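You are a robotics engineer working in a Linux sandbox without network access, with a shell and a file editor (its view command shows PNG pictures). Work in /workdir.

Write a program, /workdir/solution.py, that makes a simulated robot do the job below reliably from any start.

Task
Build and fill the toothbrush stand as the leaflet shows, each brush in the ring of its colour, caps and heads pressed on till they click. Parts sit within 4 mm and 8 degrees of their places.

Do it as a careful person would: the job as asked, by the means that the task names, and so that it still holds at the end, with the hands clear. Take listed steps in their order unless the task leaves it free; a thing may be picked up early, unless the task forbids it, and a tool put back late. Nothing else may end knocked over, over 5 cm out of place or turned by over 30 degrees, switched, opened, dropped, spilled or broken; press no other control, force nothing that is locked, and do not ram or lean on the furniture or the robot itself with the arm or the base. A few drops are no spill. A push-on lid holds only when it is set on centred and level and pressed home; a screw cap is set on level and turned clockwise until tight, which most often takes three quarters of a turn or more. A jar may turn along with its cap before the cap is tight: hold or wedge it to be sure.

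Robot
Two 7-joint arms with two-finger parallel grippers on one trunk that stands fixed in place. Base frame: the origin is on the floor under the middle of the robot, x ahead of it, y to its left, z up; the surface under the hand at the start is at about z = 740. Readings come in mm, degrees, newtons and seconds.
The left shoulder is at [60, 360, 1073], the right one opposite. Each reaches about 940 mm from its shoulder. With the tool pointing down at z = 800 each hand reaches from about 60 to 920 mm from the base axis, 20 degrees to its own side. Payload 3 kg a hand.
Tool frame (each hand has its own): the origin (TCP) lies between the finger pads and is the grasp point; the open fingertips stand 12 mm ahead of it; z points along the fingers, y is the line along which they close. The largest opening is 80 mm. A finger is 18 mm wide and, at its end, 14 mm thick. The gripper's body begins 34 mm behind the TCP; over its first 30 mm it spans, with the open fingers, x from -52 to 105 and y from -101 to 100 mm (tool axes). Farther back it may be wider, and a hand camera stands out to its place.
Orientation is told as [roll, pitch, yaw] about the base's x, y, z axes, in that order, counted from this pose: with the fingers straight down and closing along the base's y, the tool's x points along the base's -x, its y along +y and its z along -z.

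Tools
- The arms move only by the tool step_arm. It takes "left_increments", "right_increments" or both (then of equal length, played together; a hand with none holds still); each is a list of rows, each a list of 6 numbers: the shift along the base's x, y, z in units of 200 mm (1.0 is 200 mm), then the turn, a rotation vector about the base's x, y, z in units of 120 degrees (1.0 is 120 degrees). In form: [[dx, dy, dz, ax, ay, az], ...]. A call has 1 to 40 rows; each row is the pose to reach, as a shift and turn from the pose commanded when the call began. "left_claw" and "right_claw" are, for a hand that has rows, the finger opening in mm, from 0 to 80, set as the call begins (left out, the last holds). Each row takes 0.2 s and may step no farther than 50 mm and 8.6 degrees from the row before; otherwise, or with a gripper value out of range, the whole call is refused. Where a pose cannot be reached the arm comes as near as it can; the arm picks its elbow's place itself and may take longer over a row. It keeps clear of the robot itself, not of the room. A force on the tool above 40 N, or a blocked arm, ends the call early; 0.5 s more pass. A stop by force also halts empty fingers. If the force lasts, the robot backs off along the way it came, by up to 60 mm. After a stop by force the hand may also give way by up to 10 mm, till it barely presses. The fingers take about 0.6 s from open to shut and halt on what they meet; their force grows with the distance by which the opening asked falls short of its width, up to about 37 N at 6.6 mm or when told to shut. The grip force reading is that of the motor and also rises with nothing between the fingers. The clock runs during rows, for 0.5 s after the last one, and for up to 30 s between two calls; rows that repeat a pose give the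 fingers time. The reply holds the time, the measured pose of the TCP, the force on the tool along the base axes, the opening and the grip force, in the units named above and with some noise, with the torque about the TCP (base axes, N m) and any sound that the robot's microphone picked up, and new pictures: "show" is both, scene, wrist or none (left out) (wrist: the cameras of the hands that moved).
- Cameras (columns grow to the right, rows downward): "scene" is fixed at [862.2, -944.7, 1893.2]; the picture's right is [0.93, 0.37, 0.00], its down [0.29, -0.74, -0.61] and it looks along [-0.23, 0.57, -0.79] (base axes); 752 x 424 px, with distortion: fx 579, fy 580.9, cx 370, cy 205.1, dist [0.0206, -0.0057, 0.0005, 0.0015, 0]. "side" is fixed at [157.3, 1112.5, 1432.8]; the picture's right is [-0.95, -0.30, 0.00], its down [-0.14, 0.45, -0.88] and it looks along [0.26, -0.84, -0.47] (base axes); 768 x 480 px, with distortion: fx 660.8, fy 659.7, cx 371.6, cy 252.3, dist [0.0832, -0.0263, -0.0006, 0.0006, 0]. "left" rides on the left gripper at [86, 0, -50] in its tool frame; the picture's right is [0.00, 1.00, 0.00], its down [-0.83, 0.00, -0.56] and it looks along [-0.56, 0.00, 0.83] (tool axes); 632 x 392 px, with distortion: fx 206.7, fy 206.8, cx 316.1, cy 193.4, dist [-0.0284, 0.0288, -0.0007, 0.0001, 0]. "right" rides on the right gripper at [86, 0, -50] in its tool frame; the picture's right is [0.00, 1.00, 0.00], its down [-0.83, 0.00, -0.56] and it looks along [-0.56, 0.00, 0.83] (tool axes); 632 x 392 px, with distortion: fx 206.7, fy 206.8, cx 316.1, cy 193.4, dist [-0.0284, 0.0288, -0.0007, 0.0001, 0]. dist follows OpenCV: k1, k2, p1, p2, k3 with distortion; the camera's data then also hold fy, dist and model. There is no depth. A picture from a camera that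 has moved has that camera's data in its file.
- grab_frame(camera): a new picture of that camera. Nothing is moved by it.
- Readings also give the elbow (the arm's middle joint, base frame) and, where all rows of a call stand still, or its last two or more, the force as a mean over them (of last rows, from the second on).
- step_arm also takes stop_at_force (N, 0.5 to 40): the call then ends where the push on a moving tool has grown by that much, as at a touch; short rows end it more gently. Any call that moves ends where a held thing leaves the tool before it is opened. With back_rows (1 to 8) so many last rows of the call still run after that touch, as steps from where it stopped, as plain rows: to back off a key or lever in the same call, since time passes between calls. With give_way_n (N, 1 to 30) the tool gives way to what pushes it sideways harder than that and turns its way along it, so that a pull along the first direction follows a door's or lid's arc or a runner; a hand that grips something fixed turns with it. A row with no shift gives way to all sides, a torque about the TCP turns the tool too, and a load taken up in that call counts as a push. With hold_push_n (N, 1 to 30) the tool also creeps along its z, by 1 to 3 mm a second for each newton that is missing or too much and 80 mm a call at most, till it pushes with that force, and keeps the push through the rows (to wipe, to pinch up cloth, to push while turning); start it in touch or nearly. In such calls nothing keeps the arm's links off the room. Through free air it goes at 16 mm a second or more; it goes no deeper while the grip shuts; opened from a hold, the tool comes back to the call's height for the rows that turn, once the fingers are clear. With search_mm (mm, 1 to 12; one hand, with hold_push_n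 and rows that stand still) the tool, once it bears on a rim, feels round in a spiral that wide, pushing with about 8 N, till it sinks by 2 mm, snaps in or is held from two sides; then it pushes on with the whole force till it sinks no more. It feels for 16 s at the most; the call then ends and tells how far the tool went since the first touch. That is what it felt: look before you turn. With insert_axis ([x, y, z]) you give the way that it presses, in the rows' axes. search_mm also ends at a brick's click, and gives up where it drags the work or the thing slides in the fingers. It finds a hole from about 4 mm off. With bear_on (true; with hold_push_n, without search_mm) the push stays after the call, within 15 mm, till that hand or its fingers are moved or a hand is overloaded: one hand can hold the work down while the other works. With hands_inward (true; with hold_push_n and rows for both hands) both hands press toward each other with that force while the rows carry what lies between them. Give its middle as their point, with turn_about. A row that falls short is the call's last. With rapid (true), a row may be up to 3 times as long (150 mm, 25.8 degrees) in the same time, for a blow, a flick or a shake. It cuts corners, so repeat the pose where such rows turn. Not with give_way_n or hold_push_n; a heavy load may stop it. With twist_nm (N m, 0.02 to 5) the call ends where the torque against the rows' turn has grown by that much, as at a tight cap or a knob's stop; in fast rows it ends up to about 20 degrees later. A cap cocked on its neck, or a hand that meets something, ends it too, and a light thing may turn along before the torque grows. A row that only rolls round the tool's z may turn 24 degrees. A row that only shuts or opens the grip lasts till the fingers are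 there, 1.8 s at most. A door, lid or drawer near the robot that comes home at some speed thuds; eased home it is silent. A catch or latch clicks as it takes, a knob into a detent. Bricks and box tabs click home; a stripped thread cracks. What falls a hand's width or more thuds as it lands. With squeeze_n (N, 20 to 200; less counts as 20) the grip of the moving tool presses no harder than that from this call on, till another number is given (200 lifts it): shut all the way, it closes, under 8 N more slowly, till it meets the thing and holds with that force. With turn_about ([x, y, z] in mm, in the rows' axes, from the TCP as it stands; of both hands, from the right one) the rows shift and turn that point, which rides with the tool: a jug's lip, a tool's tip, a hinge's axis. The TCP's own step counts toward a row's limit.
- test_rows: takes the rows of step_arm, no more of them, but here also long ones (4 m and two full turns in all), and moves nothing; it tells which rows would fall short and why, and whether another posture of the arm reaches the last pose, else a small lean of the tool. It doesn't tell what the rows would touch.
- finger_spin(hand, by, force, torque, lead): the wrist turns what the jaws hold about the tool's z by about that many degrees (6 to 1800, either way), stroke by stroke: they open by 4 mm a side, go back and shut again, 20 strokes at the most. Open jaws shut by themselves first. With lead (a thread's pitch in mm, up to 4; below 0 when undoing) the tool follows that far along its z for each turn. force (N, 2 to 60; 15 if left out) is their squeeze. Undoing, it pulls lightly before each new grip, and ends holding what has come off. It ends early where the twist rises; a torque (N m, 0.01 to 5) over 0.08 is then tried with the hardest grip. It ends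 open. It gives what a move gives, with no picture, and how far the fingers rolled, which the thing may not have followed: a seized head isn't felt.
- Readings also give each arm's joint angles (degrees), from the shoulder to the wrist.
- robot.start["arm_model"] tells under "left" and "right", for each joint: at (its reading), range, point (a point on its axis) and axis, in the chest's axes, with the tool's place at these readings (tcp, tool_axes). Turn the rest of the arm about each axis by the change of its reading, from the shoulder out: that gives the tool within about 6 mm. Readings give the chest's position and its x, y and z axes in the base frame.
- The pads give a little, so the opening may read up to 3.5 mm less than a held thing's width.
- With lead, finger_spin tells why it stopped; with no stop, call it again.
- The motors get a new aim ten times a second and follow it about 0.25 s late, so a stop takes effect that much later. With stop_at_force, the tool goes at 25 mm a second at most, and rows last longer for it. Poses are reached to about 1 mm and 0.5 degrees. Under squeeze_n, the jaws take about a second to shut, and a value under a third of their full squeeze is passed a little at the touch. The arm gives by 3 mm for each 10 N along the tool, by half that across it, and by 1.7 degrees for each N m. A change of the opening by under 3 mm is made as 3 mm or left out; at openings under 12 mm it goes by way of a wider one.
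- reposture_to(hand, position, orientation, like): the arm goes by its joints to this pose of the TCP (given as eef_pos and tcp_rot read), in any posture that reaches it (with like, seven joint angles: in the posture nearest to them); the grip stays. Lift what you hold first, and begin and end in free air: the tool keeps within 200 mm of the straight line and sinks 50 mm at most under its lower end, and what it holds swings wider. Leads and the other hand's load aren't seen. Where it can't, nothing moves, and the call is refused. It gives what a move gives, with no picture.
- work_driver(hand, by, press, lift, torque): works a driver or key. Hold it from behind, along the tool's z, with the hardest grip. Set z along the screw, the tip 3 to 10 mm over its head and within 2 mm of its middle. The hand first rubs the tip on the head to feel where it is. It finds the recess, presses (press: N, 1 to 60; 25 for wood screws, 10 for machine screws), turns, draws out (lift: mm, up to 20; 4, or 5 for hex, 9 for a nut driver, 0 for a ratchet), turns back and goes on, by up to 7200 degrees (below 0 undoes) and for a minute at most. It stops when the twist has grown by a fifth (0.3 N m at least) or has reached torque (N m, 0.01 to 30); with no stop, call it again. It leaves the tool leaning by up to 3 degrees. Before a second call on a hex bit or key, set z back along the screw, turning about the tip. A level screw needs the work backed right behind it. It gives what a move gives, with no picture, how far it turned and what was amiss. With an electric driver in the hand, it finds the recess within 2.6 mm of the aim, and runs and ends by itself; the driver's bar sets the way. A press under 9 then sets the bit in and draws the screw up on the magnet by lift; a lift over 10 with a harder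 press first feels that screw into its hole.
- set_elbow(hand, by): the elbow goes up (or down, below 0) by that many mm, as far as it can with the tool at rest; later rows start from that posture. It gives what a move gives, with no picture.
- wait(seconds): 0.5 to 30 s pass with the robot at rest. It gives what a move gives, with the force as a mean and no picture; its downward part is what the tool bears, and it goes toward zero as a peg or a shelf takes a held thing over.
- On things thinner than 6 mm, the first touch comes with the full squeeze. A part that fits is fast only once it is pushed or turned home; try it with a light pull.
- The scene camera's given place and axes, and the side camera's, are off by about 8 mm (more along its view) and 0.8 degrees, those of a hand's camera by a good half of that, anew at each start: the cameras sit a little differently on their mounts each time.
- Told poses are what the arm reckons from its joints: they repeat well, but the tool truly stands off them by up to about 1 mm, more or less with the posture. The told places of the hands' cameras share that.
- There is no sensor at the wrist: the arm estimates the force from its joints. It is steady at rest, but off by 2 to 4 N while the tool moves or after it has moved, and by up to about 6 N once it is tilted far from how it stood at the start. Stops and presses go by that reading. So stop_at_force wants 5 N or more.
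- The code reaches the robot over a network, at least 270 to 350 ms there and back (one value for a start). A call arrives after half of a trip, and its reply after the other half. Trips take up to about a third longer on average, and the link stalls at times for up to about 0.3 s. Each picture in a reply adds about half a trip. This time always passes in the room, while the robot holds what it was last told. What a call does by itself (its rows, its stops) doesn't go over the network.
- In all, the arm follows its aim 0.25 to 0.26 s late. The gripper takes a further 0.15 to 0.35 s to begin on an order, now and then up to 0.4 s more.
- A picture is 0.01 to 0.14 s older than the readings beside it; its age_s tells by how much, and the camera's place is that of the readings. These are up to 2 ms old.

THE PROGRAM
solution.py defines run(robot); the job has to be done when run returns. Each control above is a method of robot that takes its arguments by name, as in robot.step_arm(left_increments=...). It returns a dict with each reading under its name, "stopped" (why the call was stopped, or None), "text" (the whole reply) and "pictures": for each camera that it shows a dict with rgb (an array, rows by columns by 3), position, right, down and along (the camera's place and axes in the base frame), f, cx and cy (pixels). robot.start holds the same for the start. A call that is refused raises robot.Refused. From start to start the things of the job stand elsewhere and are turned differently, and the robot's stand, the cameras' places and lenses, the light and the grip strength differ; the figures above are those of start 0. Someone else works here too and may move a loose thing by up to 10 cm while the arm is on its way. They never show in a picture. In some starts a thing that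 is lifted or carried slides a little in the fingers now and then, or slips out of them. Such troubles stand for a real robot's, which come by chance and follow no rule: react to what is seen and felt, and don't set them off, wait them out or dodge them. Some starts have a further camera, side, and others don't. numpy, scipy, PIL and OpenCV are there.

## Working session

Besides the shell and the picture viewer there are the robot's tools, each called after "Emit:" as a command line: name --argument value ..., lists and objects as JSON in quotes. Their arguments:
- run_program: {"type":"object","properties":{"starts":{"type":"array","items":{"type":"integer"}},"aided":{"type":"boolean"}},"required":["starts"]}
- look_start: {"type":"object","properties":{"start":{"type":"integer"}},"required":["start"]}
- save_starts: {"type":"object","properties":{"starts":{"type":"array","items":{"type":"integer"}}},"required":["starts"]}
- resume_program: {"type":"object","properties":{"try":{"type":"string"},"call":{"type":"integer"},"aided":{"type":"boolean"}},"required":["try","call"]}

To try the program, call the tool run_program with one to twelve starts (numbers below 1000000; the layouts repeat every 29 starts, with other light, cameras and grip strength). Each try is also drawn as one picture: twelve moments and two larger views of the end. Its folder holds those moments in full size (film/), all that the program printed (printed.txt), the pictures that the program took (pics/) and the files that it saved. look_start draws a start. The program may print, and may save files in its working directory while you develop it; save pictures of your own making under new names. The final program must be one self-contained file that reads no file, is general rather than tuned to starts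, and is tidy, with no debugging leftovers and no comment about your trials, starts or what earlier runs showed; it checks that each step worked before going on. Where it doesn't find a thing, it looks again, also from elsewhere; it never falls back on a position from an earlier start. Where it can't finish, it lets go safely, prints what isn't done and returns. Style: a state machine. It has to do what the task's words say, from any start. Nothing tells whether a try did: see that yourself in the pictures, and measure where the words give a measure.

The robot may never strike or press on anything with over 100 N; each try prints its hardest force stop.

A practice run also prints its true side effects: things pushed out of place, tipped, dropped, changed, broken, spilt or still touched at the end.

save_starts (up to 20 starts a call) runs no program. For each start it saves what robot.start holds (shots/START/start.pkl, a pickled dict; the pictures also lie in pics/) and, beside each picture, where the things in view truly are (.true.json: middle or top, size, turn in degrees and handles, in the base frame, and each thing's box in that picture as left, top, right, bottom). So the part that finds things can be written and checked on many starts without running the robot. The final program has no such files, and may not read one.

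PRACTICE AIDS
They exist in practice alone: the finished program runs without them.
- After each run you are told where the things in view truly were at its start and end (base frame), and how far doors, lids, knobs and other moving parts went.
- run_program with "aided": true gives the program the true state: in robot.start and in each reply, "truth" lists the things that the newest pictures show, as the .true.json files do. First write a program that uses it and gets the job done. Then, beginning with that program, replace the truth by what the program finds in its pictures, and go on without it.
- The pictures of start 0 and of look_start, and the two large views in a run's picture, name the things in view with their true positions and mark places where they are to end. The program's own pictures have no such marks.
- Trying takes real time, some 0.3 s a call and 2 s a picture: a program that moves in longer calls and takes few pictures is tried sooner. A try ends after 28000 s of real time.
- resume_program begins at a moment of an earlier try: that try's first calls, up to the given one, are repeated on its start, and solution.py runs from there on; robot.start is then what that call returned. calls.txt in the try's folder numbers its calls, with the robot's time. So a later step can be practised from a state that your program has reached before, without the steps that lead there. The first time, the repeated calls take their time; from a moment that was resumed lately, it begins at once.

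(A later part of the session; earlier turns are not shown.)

```bash
cd /workdir/w; ls -la . p; cat p/10_model.py
```

```text
.:
total 20248
drwxr-xr-x 3 agent agent    4096 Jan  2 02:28 .
drwxr-xr-x 7 agent agent    4096 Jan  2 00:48 ..
-rw-r--r-- 1 agent agent  818590 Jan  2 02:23 a.png
-rw-r--r-- 1 agent agent 1415953 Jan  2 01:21 b.png
-rw-r--r-- 1 agent agent    3948 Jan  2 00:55 ba0.py
-rw-r--r-- 1 agent agent    1135 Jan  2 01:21 ba1.py
-rw-r--r-- 1 agent agent 2834265 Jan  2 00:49 c.png
-rw-r--r-- 1 agent agent     293 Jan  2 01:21 c8.pkl
-rw-r--r-- 1 agent agent 2304066 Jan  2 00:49 d.png
-rw-r--r-- 1 agent agent    3862 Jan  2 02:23 det100.pkl
-rw-r--r-- 1 agent agent    3862 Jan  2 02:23 det101.pkl
-rw-r--r-- 1 agent agent    3862 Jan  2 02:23 det102.pkl
-rw-r--r-- 1 agent agent    3862 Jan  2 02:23 det103.pkl
-rw-r--r-- 1 agent agent    3862 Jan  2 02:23 det104.pkl
-rw-r--r-- 1 agent agent    3862 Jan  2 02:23 det105.pkl
-rw-r--r-- 1 agent agent    3862 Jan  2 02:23 det106.pkl
-rw-r--r-- 1 agent agent    3862 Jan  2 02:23 det107.pkl
-rw-r--r-- 1 agent agent    3862 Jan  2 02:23 det108.pkl
-rw-r--r-- 1 agent agent    3862 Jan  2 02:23 det109.pkl
-rw-r--r-- 1 agent agent    3862 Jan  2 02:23 det110.pkl
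-rw-r--r-- 1 agent agent    3862 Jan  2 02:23 det111.pkl
-rw-r--r-- 1 agent agent    2817 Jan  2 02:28 dev.py
-rw-r--r-- 1 agent agent    2530 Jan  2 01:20 exp_head.py
-rw-r--r-- 1 agent agent     433 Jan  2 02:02 fg.py
-rw-r--r-- 1 agent agent     694 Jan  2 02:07 fg2.py
-rw-r--r-- 1 agent agent    1673 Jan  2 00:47 geo.py
-rw-r--r-- 1 agent agent     842 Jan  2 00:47 lay.py
-rw-r--r-- 1 agent agent 2748131 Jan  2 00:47 m0.png
-rw-r--r-- 1 agent agent    2125 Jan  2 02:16 m100.pkl
-rw-r--r-- 1 agent agent 2569567 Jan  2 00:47 m12.png
-rw-r--r-- 1 agent agent 2684103 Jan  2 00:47 m18.png
-rw-r--r-- 1 agent agent 2371533 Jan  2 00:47 m24.png
-rw-r--r-- 1 agent agent 2786028 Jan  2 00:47 m6.png
-rw-r--r-- 1 agent agent     687 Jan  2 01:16 mk.py
-rw-r--r-- 1 agent agent     744 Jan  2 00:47 mont.py
-rw-r--r-- 1 agent agent    1869 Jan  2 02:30 o1.txt
-rw-r--r-- 1 agent agent    1739 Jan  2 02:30 o2.txt
-rw-r--r-- 1 agent agent     532 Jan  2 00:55 ov0.py
drwxr-xr-x 2 agent agent    4096 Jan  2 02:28 p
-rw-r--r-- 1 agent agent     775 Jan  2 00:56 p2.py
-rw-r--r-- 1 agent agent     527 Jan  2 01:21 p3.py
-rw-r--r-- 1 agent agent    1141 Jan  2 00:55 prof.py
-rw-r--r-- 1 agent agent     743 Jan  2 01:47 pv.py
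-rw-r--r-- 1 agent agent     214 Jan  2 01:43 sv.py
-rw-r--r-- 1 agent agent     516 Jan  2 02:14 t1.py
-rw-r--r-- 1 agent agent    1570 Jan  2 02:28 t10.py
-rw-r--r-- 1 agent agent     581 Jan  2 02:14 t2.py
-rw-r--r-- 1 agent agent    3676 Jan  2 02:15 t3.py
-rw-r--r-- 1 agent agent    1232 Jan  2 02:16 t4.py
-rw-r--r-- 1 agent agent     974 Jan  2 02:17 t5.py
-rw-r--r-- 1 agent agent     898 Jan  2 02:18 t6.py
-rw-r--r-- 1 agent agent     708 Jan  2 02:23 t7.py
-rw-r--r-- 1 agent agent    1050 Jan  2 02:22 t8.py
-rw-r--r-- 1 agent agent     946 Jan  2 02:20 t9.py
-rw-r--r-- 1 agent agent     935 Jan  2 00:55 x8.pkl

p:
total 72
drwxr-xr-x 2 agent agent  4096 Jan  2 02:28 .
drwxr-xr-x 3 agent agent  4096 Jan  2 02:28 ..
-rw-r--r-- 1 agent agent 13358 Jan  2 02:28 10_model.py
-rw-r--r-- 1 agent agent 12894 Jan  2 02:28 20_vision.py
-rw-r--r-- 1 agent agent  9384 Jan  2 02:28 30_search.py
-rw-r--r-- 1 agent agent 10274 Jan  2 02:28 40_arm.py
-rw-r--r-- 1 agent agent  6283 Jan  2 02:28 50_plan.py
"""Builds the toothbrush stand and fills it, guided by the two hand cameras.

Every part has a model made of convex solids. The same models serve to find the parts
in the pictures, to fit their poses to the pictures' edges and to keep the hands clear.
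Lengths are in mm, angles in degrees, forces in N.
"""
import collections
import functools
import heapq
import itertools

import cv2
import numpy as np
from scipy.spatial.transform import Rotation

TABLE = 740.0
UP = np.array([0.0, 0.0, 1.0])


# ----------------------------------------------------------------------------- geometry

def turn(axis, angle):
    return Rotation.from_euler(axis, angle, degrees=True).as_matrix()


def from_vector(vector):
    return Rotation.from_rotvec(vector, degrees=True).as_matrix()


def to_vector(matrix):
    return Rotation.from_matrix(matrix).as_rotvec(degrees=True)


def wrap(angle, period=360.0):
    return (angle + period / 2) % period - period / 2


def length(vector):
    return np.linalg.norm(vector, axis=-1)


def unit(vector):
    return vector / np.maximum(length(vector), 1e-9)[..., None]


def grid(*axes):
    return np.stack(np.meshgrid(*axes, indexing='ij'), -1).reshape(-1, len(axes))


def spaced(low, high, step):
    """The middles of equal steps of at most that length from low to high."""
    count = max(1, int(np.ceil((high - low) / step)))
    return low + (np.arange(count) + 0.5) * (high - low) / count


class Pose:
    def __init__(self, p=(0, 0, 0), R=np.eye(3)):
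        self.p, self.R = np.array(p, float), np.array(R, float)

    def __mul__(self, other):
        return Pose(self.apply(other.p), self.R @ other.R)

    def inverse(self):
        return Pose(-self.R.T @ self.p, self.R.T)

    def apply(self, points):
        return np.asarray(points, float) @ self.R.T + self.p

    def local(self, points):
        return (np.asarray(points, float) - self.p) @ self.R

    def shifted(self, shift):
        return Pose(self.p + shift, self.R)

    def raised(self, height):
        return self.shifted(UP * height)

    @property
    def yaw(self):
        return np.degrees(np.arctan2(self.R[1, 0] - self.R[0, 1], self.R[0, 0] + self.R[1, 1]))

    @property
    def lean(self):
        return np.degrees(np.arccos(np.clip(self.R[2, 2], -1, 1)))


def upright(x, y, z, yaw=0.0):
    return Pose((x, y, z), turn('z', yaw))


# ------------------------------------------------------------------------------- models

PAINTS = {
    'table': (93, 110, 130), 'wood': (132, 107, 74), 'hole': (67, 51, 32), 'white': (162, 162, 162),
    'grey': (103, 108, 116), 'dark': (38, 41, 45), 'steel': (112, 113, 116), 'yellow': (160, 135, 35),
    'teal': (38, 114, 118), 'pink': (132, 72, 98), 'green': (48, 102, 65), 'blue': (36, 64, 118),
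    'orange': (140, 84, 30), 'pale': (135, 143, 152), 'unknown': (90, 90, 90)}
PAINT = {name: index for index, name in enumerate(PAINTS)}
RGB = np.array(list(PAINTS.values()), float)
VAGUE = tuple(PAINT[name] for name in ('pale', 'unknown', 'steel', 'hole'))
COLOURS = ('pink', 'green', 'blue', 'orange')


class Solid:
    """A convex piece along its own z: a cone frustum with end radii a and b, or a box
    with half sides a and b."""

    def __init__(self, is_round, z0, z1, a, b, paint, pose):
        self.is_round, self.z0, self.z1, self.a, self.b = is_round, z0, z1, a, b
        self.paint, self.pose, self.flat = PAINT[paint], pose, z1 - z0 < 0.2
        if is_round:
            angle = np.arange(24) * np.pi / 12
            slope = (a - b) / (z1 - z0)
            sides = np.c_[np.cos(angle), np.sin(angle), np.full(24, slope)]
            limits = np.full(24, a * np.cos(np.pi / 24) + slope * z0)
        else:
            sides, limits = np.array([[1, 0, 0], [-1, 0, 0], [0, 1, 0], [0, -1, 0]]), [a, a, b, b]
        normals = np.vstack([UP, -UP, sides])
        self.normals = unit(normals) @ pose.R.T
        self.limits = np.r_[z1, -z0, limits] / length(normals) + self.normals @ pose.p
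        self.centre = pose.apply((0, 0, (z0 + z1) / 2))
        self.radius = np.hypot(max(a, b) if is_round else np.hypot(a, b), (z1 - z0) / 2)

    def entry(self, eye, rays):
        """How far each ray runs to the solid (infinite if it misses), and the face it meets."""
        rate = rays @ self.normals.T
        reach = (self.limits - self.normals @ eye) / np.where(np.abs(rate) < 1e-9, 1e-9, rate)
        inward = np.where(rate <= -1e-9, reach, -np.inf)
        near, far = inward.max(1), np.where(rate > -1e-9, reach, np.inf).min(1)
        return np.where((near < far) & (near > 0), near, np.inf), self.normals[inward.argmax(1)]

    def distance(self, points):
        x, y, z = self.pose.local(points).T
        height = np.maximum(z - self.z1, self.z0 - z)
        if self.is_round:
            gaps = np.c_[np.hypot(x, y) - np.interp(z, [self.z0, self.z1], [self.a, self.b]), height]
        else:
            gaps = np.c_[np.abs(x) - self.a, np.abs(y) - self.b, height]
        return length(np.maximum(gaps, 0)) + np.minimum(gaps.max(1), 0)

    def creases(self):
        """Points on the solid's sharp edges, with the edges' directions."""
        step = np.clip(self.radius / 6, 1.5, 6)
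        ends = [(self.z1, self.b)] + ([] if self.flat else [(self.z0, self.a)])
        rows = []
        for z, radius in ends:
            if self.is_round:
                for angle in spaced(0, 2 * np.pi, min(step, 2.5) / radius):
                    c, s = np.cos(angle), np.sin(angle)
                    rows.append((radius * c, radius * s, z, -s, c, 0))
                continue
            for side in (-1, 1):
                rows += [(x, side * self.b, z, 1, 0, 0) for x in spaced(1 - self.a, self.a - 1, step)]
                rows += [(side * self.a, y, z, 0, 1, 0) for y in spaced(1 - self.b, self.b - 1, step)]
        if not self.is_round and self.z1 - self.z0 > 5:
            rows += [(*at, 0, 0, 1) for at in grid([-self.a, self.a], [-self.b, self.b],
                                                   spaced(self.z0 + 1, self.z1 - 1, step))]
        rows = np.array(rows, float)
        return self.pose.apply(rows[:, :3]), rows[:, 3:] @ self.pose.R.T

    def outline(self, eye):
        """The creases and, of a round solid, the two lines of its silhouette as seen from eye."""
        points, ways = ([part] for part in self.creases)
        x, y, z = self.pose.local(eye)
        slope = (self.b - self.a) / (self.z1 - self.z0)
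        ratio = (self.a + slope * (z - self.z0)) / max(np.hypot(x, y), 1e-6)
        if self.is_round and not self.flat and abs(ratio) < 0.95:
            heights = spaced(self.z0, self.z1, 2.0)
            for side in (-1, 1):
                angle = np.arctan2(y, x) + side * np.arccos(ratio)
                out = np.array([np.cos(angle), np.sin(angle), 0])
                radii = self.a + slope * (heights - self.z0)
                points.append(self.pose.apply(radii[:, None] * out + heights[:, None] * UP))
                ways.append(np.tile(self.pose.R @ unit(out * slope + UP), (len(heights), 1)))
        return np.vstack(points), np.vstack(ways)

    def moved(self, pose):
        return Solid(self.is_round, self.z0, self.z1, self.a, self.b, list(PAINTS)[self.paint],
                     pose * self.pose)


def rod(z0, z1, r0, r1, paint, x=0.0, y=0.0, R=np.eye(3), z=0.0):
    return Solid(True, z0, z1, r0, r1, paint, Pose((x, y, z), R))


def box(z0, z1, half_x, half_y, paint, x=0.0, y=0.0, R=np.eye(3), z=0.0):
    return Solid(False, z0, z1, half_x, half_y, paint, Pose((x, y, z), R))


def disc(z, radius, paint, x=0.0, y=0.0):
    return rod(z, z + 0.05, radius, radius, paint, x, y)


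RINGS = dict(zip(COLOURS, (-78.0, -26.0, 26.0, 78.0)))
TO_FRONT = turn('x', 90)


def model(kind, colour='white'):
    """The solids of a thing, in its own frame: the origin under its middle, its front towards -y."""
    if kind == 'base':
        return ([box(0, 18, 140, 72, 'wood'), disc(18, 16, 'hole', -28, -36), disc(18, 12.45, 'hole', 28, -36)]
                + [disc(18, 13.5, 'hole', x, 40) for x in RINGS.values()]
                + [box(18, 18.05, 5.9, 22.8, 'hole', x, 40) for x in (-122, 122)]
                + [rod(18, 27, 23.4, 21, 'grey', x, -36) for x in (-96, 96)])
    if kind == 'shelf':
        return ([box(0, 10, 136, 22, 'wood')] + [disc(10, 4.4, 'hole', x) for x in (-122, 122)]
                + [disc(10, 19, ring, x) for ring, x in RINGS.items()]
                + [disc(10.05, 13.5, 'hole', x) for x in RINGS.values()])
    if kind == 'handle':
        return [rod(0, 12, 12.9, 12.9, 'white'), rod(12, 92.5, 12.9, 12.9, colour),
                rod(92.5, 105, 12.9, 11.5, 'white'), rod(105, 112.5, 11.5, 8.2, 'white'),
                rod(112.5, 128, 2.2, 2.2, 'steel'), rod(11, 13.2, 4.6, 4.6, 'white', z=82.5, R=TO_FRONT)]
    if kind == 'head':
        return [rod(0, 17, 7.4, 7.4, colour), rod(17, 33, 7.4, 3.8, 'white'), rod(33, 54, 3.8, 3.4, 'white'),
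                rod(-2.5, 3, 6.2, 6.2, 'white', z=58, R=TO_FRONT),
                rod(3, 10, 5.6, 5.6, 'white', z=58, R=TO_FRONT)]
    return {
        'board': lambda: [box(0, 58, 5, 22, 'wood'), rod(58, 78, 4, 4, 'steel')],
        'cap': lambda: [rod(0, 14, 10, 10, 'white')],
        'cup': lambda: [rod(0, 70, 27, 22, 'white')],
        'timer': lambda: [rod(0, 13, 12, 12, 'yellow'), rod(13, 34, 9.5, 3, 'pink'),
                          rod(55, 68, 12, 12, 'yellow')],
        'dispenser': lambda: [rod(0, 78, 15.4, 15.4, 'pale'), rod(78, 97.5, 15.2, 13.9, 'teal')],
        'holder': lambda: [box(0, 17, 55, 34, 'dark')],
        'rack': lambda: [box(0, 6, 99.5, 44, 'dark'), box(6, 22, 99.5, 22, 'dark', 0, 22)],
        'rest': lambda: [box(0, 6.5, 119, 25, 'dark')] + [box(6.5, 17, 5, 25, 'dark', x) for x in (-52, 52)],
        'leaflet': lambda: [box(0, 330, 210, 1, 'white', R=turn('x', -30))],
    }[kind]()


class Thing:
    def __init__(self, kind, pose, colour='white', solids=None):
        self.kind, self.colour, self.pose = kind, colour, pose
        self.solids = solids or model(kind, colour)
        self.middle = np.mean([solid.centre for solid in self.solids], 0)
        self.radius = max(length(solid.centre - self.middle) + solid.radius for solid in self.solids)
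        self.group = [self]

    def __str__(self):
        return self.kind if self.colour == 'white' else f'{self.colour} {self.kind}'

    @property
    def centre(self):
        return self.pose.apply(self.middle)

    def skeleton(self):
        return np.vstack([solid.creases[0] for solid in self.solids if not solid.flat])

    @property
    def points(self):
        return self.pose.apply(self.skeleton)

    def distance(self, points):
        local = self.pose.local(points)
        return np.min([solid.distance(local) for solid in self.solids if not solid.flat], 0)

    def clearance(self, others, enough=25.0):
        """The smallest gap to other things; no more than enough is told."""
        own = self.points
        low, high, least = own.min(0) - enough, own.max(0) + enough, enough
        for other in others:
            if other is self or length(other.centre - self.centre) > other.radius + self.radius + enough:
                continue
            theirs = other.points
            near = theirs[((theirs > low) & (theirs < high)).all(1)]
            mine = own[((own > theirs.min(0) - enough) & (own < theirs.max(0) + enough)).all(1)]
            for thing, points in ((self, near), (other, mine)):
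                if len(points):
                    least = min(least, thing.distance(points).min())
        return least

    def join(self, group):
        """Leaves the things it stood with and stands with these from now on."""
        self.group.remove(self)
        self.group = group
        group.append(self)

    def carry_to(self, pose):
        """Moves the thing together with those it stands with."""
        change = pose * self.pose.inverse()
        for member in self.group:
            member.pose = change * member.pose


def within(eye, rays, centre, radius):
    """Which of the rays (unit vectors) pass through that ball."""
    offset = centre - eye
    return rays @ offset > np.sqrt(max(offset @ offset - radius ** 2, 0)) if length(offset) > radius \
        else np.ones(len(rays), bool)


def cast(things, eye, rays):
    """What each ray meets first: its distance, paint, surface normal and the thing's index."""
    depth = np.where(rays[:, 2] < -1e-3, (TABLE - 0.01 - eye[2]) / np.minimum(rays[:, 2], -1e-3), 1e5)
    paint, owner = np.full(len(rays), PAINT['table']), np.full(len(rays), -1)
    normal = np.tile(UP, (len(rays), 1))
    for index, thing in enumerate(things):
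        near = np.flatnonzero(within(eye, rays, thing.centre, thing.radius))
        origin, ways = thing.pose.local(eye), rays[near] @ thing.pose.R
        for solid in thing.solids if len(near) else ():
            some = within(origin, ways, solid.centre, solid.radius)
            if some.any():
                reach, face = solid.entry(origin, ways[some])
                first = reach < depth[near[some]]
                hit = near[some][first]
                depth[hit], paint[hit], owner[hit] = reach[first], solid.paint, index
                normal[hit] = face[first] @ thing.pose.R.T
    return depth, paint, normal, owner
```

```bash
cd /workdir/w; cat p/20_vision.py
```

```text
# ------------------------------------------------------------------------------- vision

FINGER_OUTLINE = (((0, 14.5), 9.5, (0, 14.5), -7), ((7, 16), -6, (11, 26.5), -22), ((11, 26.5), -22, (11, 26.5), -36))


def sample(image, pixels):
    """The image's values at pixels of any shape (..., 2)."""
    flat = pixels.reshape(-1, 2).astype(np.float32)
    rows = np.resize(flat, (len(flat) // 4096 + 1, 4096, 2)) if len(flat) > 4096 else flat[None]
    values = cv2.remap(image, rows, None, cv2.INTER_LINEAR)
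    return values.reshape(-1, *image.shape[2:])[:len(flat)].reshape(*pixels.shape[:-1], *image.shape[2:])


def chroma(rgb):
    log = np.log(np.maximum(rgb, 0) + 12.0)
    return log[..., 0] - log[..., 1], log[..., 2] - log[..., 1], log.mean(-1)


def likeness(rgb):
    """For colours (..., 3), how likely each of the paints is, allowing for shade."""
    red, blue, light = (part[..., None] for part in chroma(rgb))
    paint_red, paint_blue, paint_light = (part.astype(np.float32) for part in chroma(RGB))
    spread = 0.06 + 0.13 * np.hypot(paint_red, paint_blue)
    shade = light - paint_light
    misfit = ((red - paint_red) ** 2 + (blue - paint_blue) ** 2) / spread ** 2 \
        + (shade / np.where(shade < 0, np.float32(0.33), np.float32(0.22))) ** 2
    return (1 + misfit / 8) ** -4


class Lens:
    """What is learnt of one hand camera: how it is off on its mount and the table's hue in it."""

    def __init__(self):
        self.mount, self.hue, self.gains = np.zeros(6), None, np.ones(3, np.float32)


class View:
    """A picture of a hand camera, free of distortion and balanced on the table's colour."""

    def __init__(self, picture, tool, opening, lens):
        self.tool, self.opening, self.lens, self.offset = tool, opening, lens, np.zeros(3)
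        self.told = Pose(picture['position'], np.array([picture[k] for k in ('right', 'down', 'along')]).T)
        self.focal = np.array([picture['f'], picture.get('fy', picture['f'])])
        self.centre = np.array([picture['cx'], picture['cy']])
        self.size = np.array(picture['rgb'].shape[1::-1])
        matrix = np.array([[self.focal[0], 0, self.centre[0]], [0, self.focal[1], self.centre[1]], [0, 0, 1]])
        source, _ = cv2.initUndistortRectifyMap(matrix, np.array(picture.get('dist', [0] * 5), float), None, matrix,
                                                tuple(self.size), cv2.CV_32FC2)
        self.inside = ((source > 2) & (source < self.size - 3)).all(-1)
        self.image = cv2.remap(picture['rgb'].astype(np.float32), source, None, cv2.INTER_CUBIC)
        self.update()
        self.balance()
        self.image = cv2.GaussianBlur(self.image * lens.gains, (0, 0), 0.6)

    def update(self):
        """Takes over the latest corrections of the camera's place."""
        mount = self.lens.mount
        self.camera = (self.told * Pose(mount[:3], from_vector(mount[3:]))).shifted(self.offset)
        self.eye = self.camera.p
        hidden = (~self.inside).astype(np.uint8)
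        for side, (near, z0, far, z1) in itertools.product((-1, 1), FINGER_OUTLINE):
            corners = [(x, side * (self.opening / 2 + y), z) for x in (-9.5, 9.5)
                       for span, z in ((near, z0), (far, z1)) for y in span]
            pixels = np.round(self.project(self.tool.apply(corners))).astype(np.int32)
            cv2.fillConvexPoly(hidden, cv2.convexHull(pixels), 1)
        hidden[-24:] = 1
        margin = 5 if mount.any() else 21
        self.usable = 1.0 - cv2.dilate(hidden, np.ones((margin, margin), np.uint8)).astype(np.float32)

    def balance(self):
        """Finds the gains that give the table, the bluest large surface in view, its usual colour."""
        pixels = grid(*(np.arange(4, size, 6) for size in self.size))
        colours = sample(self.image, pixels)[(sample(self.usable, pixels) > 0.5) & (self.rays(pixels)[:, 2] < -0.3)]
        red, blue, light = chroma(colours)
        tint = blue - red
        if self.lens.hue is None:
            self.lens.hue = np.percentile(tint, 88, method='nearest')
            for _ in range(4):
                self.lens.hue = np.percentile(tint[np.abs(tint - self.lens.hue) < 0.06], 50, method='nearest')
        table = np.abs(tint - self.lens.hue) < 0.06
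        if table.sum() > 100:
            lit = np.median(colours[table & (light >= np.median(light[table]))], 0)
            self.lens.gains = (RGB[PAINT['table']] / np.maximum(lit, 1)).astype(np.float32)

    def project(self, points):
        local = self.camera.local(points)
        return local[..., :2] / np.maximum(local[..., 2:], 1e-3) * self.focal + self.centre

    def rays(self, pixels):
        return unit(np.c_[(pixels - self.centre) / self.focal, np.ones(len(pixels))] @ self.camera.R.T)

    def shows(self, points):
        return sample(self.usable, np.clip(self.project(points), -9, 9999)) > 0.99

    def paints(self):
        """For each paint a picture of how surely a pixel shows it."""
        like = likeness(self.image)
        return np.moveaxis(like / (like.max(-1, keepdims=True) + 0.01), -1, 0).astype(np.float32).copy()

    def explained(self, things):
        """A picture of how surely each pixel shows one of these things."""
        covered = {}
        for thing in things:
            for solid in thing.solids:
                points = thing.pose.apply(solid.creases[0])
                points = points[self.camera.local(points)[:, 2] > 20]
                if len(points) > 2:
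                    mask = covered.setdefault(solid.paint, np.zeros(self.usable.shape, np.float32))
                    cv2.fillConvexPoly(mask, cv2.convexHull(np.round(self.project(points)).astype(np.int32)), 1)
        shares = [cv2.dilate(mask, np.ones((3, 3))) * self.paints[paint] for paint, mask in covered.items()]
        return np.clip(2 * np.max(shares, 0), 0, 1) if shares else np.float32(0)


class Edges:
    """The edges of a thing that a view should show, and the colour step across each."""

    def __init__(self, view, thing, scene):
        self.view, self.thing = view, thing
        origin = thing.pose.local(view.eye)
        points, ways = (np.vstack(part) for part in zip(*(solid.outline(origin) for solid in thing.solids)))
        seen = view.shows(thing.pose.apply(points))
        self.points, self.ways = points[seen], ways[seen]
        self.step, self.sides = np.zeros((0, 3)), np.zeros((2, 0), int)
        if not seen.any():
            return
        world, pixels, across = self.placed()
        scene = [thing] + [other for other in scene if other is not thing]
        probes = np.vstack([pixels, pixels - 1.3 * across, pixels + 1.3 * across])
        depth, paint, normal, owner = (part.reshape(3, len(pixels), *part.shape[1:])
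                                       for part in cast(scene, view.eye, view.rays(probes)))
        distance = length(world - view.eye)
        colour = RGB[paint] * (0.64 + 0.36 * np.maximum(normal[..., 2:], 0))
        step, mean = colour[2] - colour[1], unit(colour[2] + colour[1])
        step -= 0.6 * mean * (step * mean).sum(1, keepdims=True)
        covered = ((owner[1:] != 0) & (depth[1:] < distance + 3)).any(0)
        keep = (depth[0] > distance - 1.5) & (owner[1:] == 0).any(0) & ~covered & (length(step) > 11)
        keep &= (paint[1:] != PAINT['unknown']).all(0)
        self.points, self.ways, self.step, self.sides = self.points[keep], self.ways[keep], step[keep], paint[1:, keep]

    def placed(self):
        world = self.thing.pose.apply(self.points)
        pixels = self.view.project(world)
        along = unit(self.view.project(world + 0.1 * self.ways @ self.thing.pose.R.T) - pixels)
        return world, pixels, along[:, ::-1] * (1, -1)

    def measure(self, reach):
        """For each edge point: whether the picture has that edge within reach pixels, how far
        off it lies, the point, and the pixels by which it moves per mm."""
        world, pixels, across = self.placed()
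        offsets = np.arange(-np.ceil(reach) - 1, np.ceil(reach) + 1.1, 0.5)
        line = pixels[:, None] + offsets[:, None] * across[:, None]
        profile = (sample(self.view.image, line) * unit(self.step)[:, None]).sum(2)
        slope, offsets = profile[:, 2:] - profile[:, :-2], offsets[1:-1]
        before, at, after = slope[:, :-2], slope[:, 1:-1], slope[:, 2:]
        peaks = (at >= before) & (at > after) & (sample(self.view.usable, line[:, 2:-2]) > 0.99)
        merit = np.minimum(at, 0.35 * length(self.step)[:, None]) / (1 + (offsets[1:-1] / reach) ** 2 * 1.5)
        rows, best = np.arange(len(at)), np.where(peaks, merit, 0).argmax(1)
        before, at, after = before[rows, best], at[rows, best], after[rows, best]
        found = peaks[rows, best] & (at > np.maximum(2.5, 0.07 * length(self.step)))
        gap = offsets[best + 1] + 0.25 * (before - after) / np.minimum(before - 2 * at + after, -1e-6)
        local = self.view.camera.local(world)
        scaled = across * self.view.focal
        rate = np.c_[scaled, -(scaled * local[:, :2]).sum(1) / local[:, 2]] / local[:, 2:]
        return found, gap, world, rate @ self.view.camera.R.T

    def matched(self):
        """Which edge points the picture bears out, in place and in colour."""
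        if not len(self.points):
            return np.zeros(0, bool)
        found, gap, _, _ = self.measure(2)
        _, pixels, across = self.placed()
        like = likeness(sample(self.view.image, pixels + np.array([-2.0, 2.0])[:, None, None] * across))
        fitting = np.take_along_axis(like, self.sides[..., None], 2)[..., 0] > 0.1 * like.max(2)
        return found & (np.abs(gap) < 1.3) & fitting.any(0)


def quality(views, thing, scene):
    """The share of a thing's edge points that the views bear out, and their number."""
    matched = np.concatenate([Edges(view, thing, scene).matched() for view in views])
    return matched.sum() / (len(matched) + 4), len(matched)


STANDING = (30, 30, 0.01, 0.01, 0.01, 10)


def adjust(views, freedoms, scene, reaches=(5, 3, 2, 1.5), frame=None, calibrate=False):
    """Fits the poses of things to the views' edges, and the cameras' mounts too if asked.

    freedoms tells for each thing how far it may be off along x, y, z and round them: in the
    axes and about the origin of frame, or else in the room's axes about the thing's foot.
    """
    things = list(freedoms)
    lenses = list(dict.fromkeys(view.lens for view in views)) if calibrate else []
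    spreads = np.concatenate([freedoms[thing] for thing in things] + [(6, 6, 6, 1, 1, 1)] * len(lenses)
                             + [(0.3, 0.3, 0.3)] * (len(views) * calibrate))
    frames = {thing: frame or Pose(thing.pose.p) for thing in things}
    total = np.zeros(len(spreads))
    for stage, reach in enumerate(reaches):
        if stage % 2 == 0:
            sets = [Edges(view, thing, scene) for view in views for thing in things]
        blocks = []
        for edges in (edges for edges in sets if len(edges.points)):
            view, axes = edges.view, frames[edges.thing]
            found, gap, world, rate = edges.measure(reach)
            columns = [6 * things.index(edges.thing) + np.arange(6)]
            slopes = [rate @ axes.R, np.radians(np.cross(world - axes.p, rate)) @ axes.R]
            if calibrate:
                columns += [6 * (len(things) + lenses.index(view.lens)) + np.arange(6),
                            6 * (len(things) + len(lenses)) + 3 * views.index(view) + np.arange(3)]
                slopes += [-rate @ view.camera.R, -np.radians(np.cross(world - view.eye, rate)) @ view.camera.R, -rate]
            blocks.append((np.concatenate(columns), np.hstack(slopes)[found], gap[found]))
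        change = np.zeros(len(spreads))
        for scale in reach * np.array([0.5, 0.35, 0.25, 0.2, 0.2]):
            system, right = np.diag(spreads ** -2.0), -total * spreads ** -2.0
            for columns, slopes, gap in blocks:
                weight = 1 / (1 + ((gap - slopes @ change[columns]) / scale) ** 2) / (0.5 + scale) ** 2
                system[np.ix_(columns, columns)] += slopes.T @ (slopes * weight[:, None])
                right[columns] += slopes.T @ (gap * weight)
            change = np.linalg.solve(system, right)
        total += change
        for thing, twist in zip(things, change[:6 * len(things)].reshape(-1, 6)):
            axes = frames[thing]
            thing.pose = axes * Pose(twist[:3], from_vector(twist[3:])) * axes.inverse() * thing.pose
            frames[thing] = axes.shifted(axes.R @ twist[:3])
        if calibrate:
            rest = change[6 * len(things):]
            for lens, twist in zip(lenses, rest[:6 * len(lenses)].reshape(-1, 6)):
                lens.mount = lens.mount + twist
            for view, shift in zip(views, rest[6 * len(lenses):].reshape(-1, 3)):
                view.offset = view.offset + shift
                view.update()
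```

```bash
cd /workdir/w; cat p/30_search.py; cat dev.py
```

```text
def template(thing):
    """Groups of points on a thing and round it, each with its paint, from the thing's place in plan."""
    if thing.kind == 'leaflet':
        sheet = Pose((0, 0, TABLE), thing.solids[0].pose.R)
        return [(PAINT['white'], sheet.apply(grid(spaced(-205, 205, 20), [0], [7]))),
                (PAINT['table'], grid(spaced(-205, 205, 20), [-8], [TABLE]))] \
            + [(PAINT['white'], sheet.apply(grid([side * 202], [0], [7, 15, 30, 60]))) for side in (-1, 1)] \
            + [(PAINT['table'], grid([side * 220, side * 226], [0, 4], [TABLE])) for side in (-1, 1)]
    spread = thing.radius + 14
    plan = grid(*[np.linspace(-spread, spread, 91)] * 2, [0])
    found = []
    for way in ((0, 0, 1), (0.6, 0, 1), (-0.6, 0, 1), (0, 0.6, 1), (0, -0.6, 1)):
        eye = thing.centre + 3000 * np.array(way)
        rays = unit(thing.centre + plan - eye)
        depth, paint, _, owner = cast([thing], eye, rays)
        keep = owner == 0
        if not found:
            gap = cv2.distanceTransform((~keep).reshape(91, 91).astype(np.uint8), cv2.DIST_L2, 3).ravel()
            keep = keep | ((gap * spread / 45 > 5) & (gap * spread / 45 < 14))
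        found.append(np.c_[eye + rays * depth[:, None] - thing.pose.p * (1, 1, 0), paint][keep])
    found = np.vstack(found)
    found = found[np.random.default_rng(0).permutation(len(found))]
    groups = [(paint, found[found[:, 3] == paint, :3]) for paint in range(len(PAINTS)) if paint not in VAGUE]
    return [(paint, points[:40]) for paint, points in groups if len(points) > 12]


class Plan:
    """The views' paints laid out on level planes over a part of the table, less the known things."""

    def __init__(self, views, low, high, step, border=0.0, known=()):
        self.views, self.step, self.border = views, step, int(border / step) + 2
        self.weights = [view.usable * (1 - view.explained(known)) for view in views]
        self.low = np.array(low, float)
        self.shape = (np.subtract(high, low) / step).astype(int) + 1
        self.layers = {}

    def layer(self, z, paint):
        if (z, paint) not in self.layers:
            corner = np.r_[self.low - self.border * self.step, z]
            size = tuple(self.shape[::-1] + 2 * self.border)
            total = np.full((*size[::-1], 2), (0.1, 0.4), np.float32)
            for view, weight in zip(self.views, self.weights):
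                local = view.camera.R.T @ np.c_[(0, self.step, 0), (self.step, 0, 0), corner - view.eye]
                mapping = np.vstack([view.focal[:, None] * local[:2] + view.centre[:, None] * local[2], local[2]])
                if z < view.eye[2] - 30:
                    total += cv2.warpPerspective(np.dstack([view.paints[paint] * weight, weight]), mapping, size,
                                                 flags=cv2.INTER_LINEAR | cv2.WARP_INVERSE_MAP)
            self.layers[z, paint] = total[..., 0] / total[..., 1]
        return self.layers[z, paint]

    def scores(self, groups, yaw):
        """For each cell, how well the template fits there when turned by yaw."""
        product = np.ones(self.shape, np.float32)
        for paint, points in groups:
            total = np.zeros(self.shape, np.float32)
            cells = np.round((points @ turn('z', yaw).T)[:, :2] / self.step).astype(int) + self.border
            for (i, j), z in zip(cells, np.round(points[:, 2] / 5) * 5):
                total += self.layer(z, paint)[i:i + self.shape[0], j:j + self.shape[1]]
            product *= total / len(points)
        return product ** (1 / len(groups))


def table_extent(views):
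    """The near right and the far left corner of the table."""
    plan = Plan(views, (100, -900), (1300, 900), 5.0)
    top = cv2.morphologyEx((plan.layer(TABLE, PAINT['table']) > 0.5).astype(np.uint8), cv2.MORPH_OPEN, np.ones((9, 9)))
    cells = np.argwhere(top) - plan.border
    return plan.low + cells.min(0) * plan.step, plan.low + cells.max(0) * plan.step


def candidates(views, thing, known, low, high, step, yaws, count):
    """The likeliest poses in a part of the table, for a thing at its present height and lean."""
    groups = template(thing)
    plan = Plan(views, low, high, step, max(length(points[:, :2]).max() for _, points in groups), known)
    best, best_yaw = np.zeros(plan.shape, np.float32), np.zeros(plan.shape)
    for yaw in yaws:
        score = plan.scores(groups, yaw)
        best_yaw[score > best] = yaw
        best = np.maximum(best, score)
    size = 2 * int(10 / step) + 1
    cells = np.argwhere(best >= cv2.dilate(best, np.ones((size, size), np.uint8)))
    cells = cells[np.argsort(-best[tuple(cells.T)])[:count]]
    return [Pose((*(plan.low + cell * step), thing.pose.p[2]), turn('z', best_yaw[tuple(cell)]) @ thing.pose.R)
            for cell in cells]


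def coverage(views, thing, scene):
    """The share of a thing's visible surface that shows the right paint, for its worst main paint."""
    paints, values = [], []
    scene = [thing] + [other for other in scene if other is not thing]
    for view in views:
        ball = grid(*[np.linspace(-1, 1, 41)] * 2) * thing.radius
        points = thing.centre + ball @ view.camera.R[:, :2].T
        points = points[view.shows(points)]
        if len(points):
            _, paint, _, owner = cast(scene, view.eye, unit(points - view.eye))
            column, row = np.round(view.project(points[owner == 0])).astype(int).T
            paints.append(paint[owner == 0])
            values.append(view.paints[paints[-1], row, column] > 0.25)
    paints, values = np.concatenate(paints + [[]]), np.concatenate(values + [[]])
    main = [paint for paint in np.unique(paints) if (paints == paint).mean() > 0.15 and paint not in VAGUE]
    return min([values[paints == paint].mean() for paint in main], default=0.0)


def belief(views, thing, scene):
    """From 0 to 1, how well the views bear out that the thing is where its pose says."""
    return quality(views, thing, scene)[0] * min(1.0, coverage(views, thing, scene) / 0.7)


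def search(views, thing, scene, low, high, step=4.0, yaws=None, count=6, freedom=STANDING):
    """Looks for a thing between the corners low and high. Gives the best belief and its pose."""
    start, results = thing.pose, [(0.0, thing.pose)]
    others = [other for other in scene if other is not thing]
    if yaws is None:
        is_round = all(solid.is_round for solid in thing.solids) and (start.lean < 20 or start.lean > 160)
        yaws = [0] if is_round else spaced(0, 360, min(12.0, np.degrees(7 / thing.radius)))
    for pose in candidates(views, thing, others, low, high, step, yaws, count):
        thing.pose = pose
        if all(other.distance(thing.centre[None])[0] > 2 for other in others):
            adjust(views, {thing: freedom}, others, (7, 4, 3, 2))
            results.append((belief(views, thing, others), thing.pose))
    thing.pose = start
    return max(results, key=lambda result: result[0])


def search_group(views, group, scene, low, high, yaws=None):
    """Looks for things that stand together, as one. Gives the belief and the first one's pose."""
    anchor = group[0].pose.inverse()
    whole = Thing(group[0].kind, Pose(group[0].pose.p),
                  solids=[solid.moved(anchor * member.pose) for member in group for solid in member.solids])
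    if whole.kind == 'leaflet':
        yaws = spaced(-135, -45, 1.2)
    return search(views, whole, [thing for thing in scene if thing not in group], low, high, yaws=yaws)


def expected_groups():
    """The things of the job, in the groups in which they are laid out."""
    def at(kind, x=0, y=0, z=0, colour='white'):
        return Thing(kind, upright(x, y, TABLE + z), colour)

    places = (-75, -25, 25, 75)
    groups = [[at('base')], [at('rest'), at('shelf', z=17)], [at('holder'), at('board', -30, 0, 5), at('board', 30, 0, 5)],
              [at('leaflet')], [at('rack')] + [at(kind, x, y, 6, 'unknown') for kind, y in (('handle', 20), ('head', -29))
                                               for x in places]]
    groups += [[at(kind)] for kind in ('cup', 'cup', 'dispenser', 'timer', 'cap', 'cap')]
    for group in groups:
        for thing in group:
            thing.group = group
    return groups


def assign_colours(views, things, scene):
    """Gives four handles, or four heads, the four colours in the way that the views show best."""
    votes = np.zeros((len(things), len(COLOURS)))
    for view, (index, thing) in itertools.product(views, enumerate(things)):
        band = next(solid for solid in thing.solids if solid.paint == PAINT[thing.colour])
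        points = thing.pose.apply(grid([-4, 0, 4], [-4, 0, 4], np.linspace(band.z0, band.z1, 9)))
        points = points[view.shows(points)]
        if len(points):
            _, paint, _, owner = cast(scene, view.eye, unit(points - view.eye))
            pixels = view.project(points[(owner == scene.index(thing)) & (paint == band.paint)])
            column, row = np.round(pixels).astype(int).T
            votes[index] += [view.paints[PAINT[colour], row, column].sum() for colour in COLOURS]
    shares = votes / (votes.sum(1, keepdims=True) + 1)
    order = max(itertools.permutations(range(len(COLOURS))), key=lambda o: shares[np.arange(len(o)), o].sum())
    for thing, index in zip(things, order):
        thing.colour, thing.solids = COLOURS[index], model(thing.kind, COLOURS[index])
import glob, pickle, sys, time
for _f in sorted(glob.glob('/workdir/w/p/*.py')): exec(compile(open(_f).read(),_f,'exec'))
np.set_printoptions(suppress=True,linewidth=200,precision=2)
def rpy(r): return Rotation.from_euler('xyz',r,degrees=True).as_matrix()@np.diag([-1.,1,-1])
def lenses(M=None):
    L={h:Lens() for h in('left','right')}
    for h in M or (): L[h].mount=M[h].copy()
    return L
def mkview(d,mounts): return View(d['pic'],Pose(d['pos'],rpy(d['rot'])),d.get('w',80),mounts[d['hand']])
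KN={'bamboo base':'base','brush shelf':'shelf','pin cap':'cap','rinsing cup':'cup','sand timer':'timer','side board':'board','toothpaste dispenser':'dispenser'}
def from_truth(T,fixtures=True):
    S=[]
    for t in T:
        n=t['name']; col='white'
        if n in KN: k=KN[n]
        else: col,_,k=n.split()
        S.append(Thing(k,upright(t['centre'][0],t['centre'][1],t['foot_top_z'][0],t['yaw']),col))
    if fixtures:
        B=[t for t in S if t.kind=='board']
        if len(B)==2: S.append(Thing('holder',upright(*(B[0].pose.p+B[1].pose.p)[:2]/2,740,B[0].pose.yaw)))
        for t in [t for t in S if t.kind=='shelf']: S.append(Thing('rest',upright(*t.pose.p[:2],740,t.pose.yaw)))
        H={t.colour:t for t in S if t.kind=='handle'}
        if len(H)==4:
            d=H['blue'].pose.p-H['green'].pose.p; yaw=np.degrees(np.arctan2(d[1],d[0])); c=np.mean([t.pose.p for t in H.values()],0)
            P=upright(c[0],c[1],740,yaw)*Pose((0,-20,0)); S=[t for t in S if t.kind!='head']; S.append(Thing('rack',P))
            for x,col in zip((-75,-25,25,75),('blue','pink','orange','green')): S.append(Thing('head',P*Pose((x,-29,6)),col))
    return S
def overlay(view,things,scene,f=3,crop=None,gain=1.25):
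    im=np.clip(view.image*gain*(0.6+0.4*view.usable[...,None]),0,255).astype(np.uint8)
    im=cv2.resize(im,None,fx=f,fy=f,interpolation=cv2.INTER_CUBIC)
    for t in things:
        e=Edges(view,t,scene)
        if not len(e.points): continue
        for u,ok in zip(e.placed()[1],e.matched()):
            c=tuple(int(v) for v in np.round((u+.5)*f-.5)); cv2.circle(im,c,1,(0,255,0) if ok else (255,0,0),-1)
    if crop is not None: im=im[max(0,int(crop[1]*f)):int(crop[3]*f),max(0,int(crop[0]*f)):int(crop[2]*f)]
    return im
def save(n,rgb): cv2.imwrite(n,rgb[:,:,::-1])
def tile(ims,cols):
    h=max(i.shape[0] for i in ims); w=max(i.shape[1] for i in ims)
    ims=[np.pad(i,((0,h-i.shape[0]),(0,w-i.shape[1]),(0,0))) for i in ims]
    while len(ims)%cols: ims.append(ims[0]*0)
    return np.vstack([np.hstack(ims[i:i+cols]) for i in range(0,len(ims),cols)])
def run_data(s):
    D=pickle.load(open(f'/workdir/runs/008_start{s}/D.pkl','rb')); T={}
    for d in D:
        if d['tag']=='survey':
            for t in d['truth']: T[(t['name'],tuple(t['centre']))]=t
    return D,list(T.values())
```

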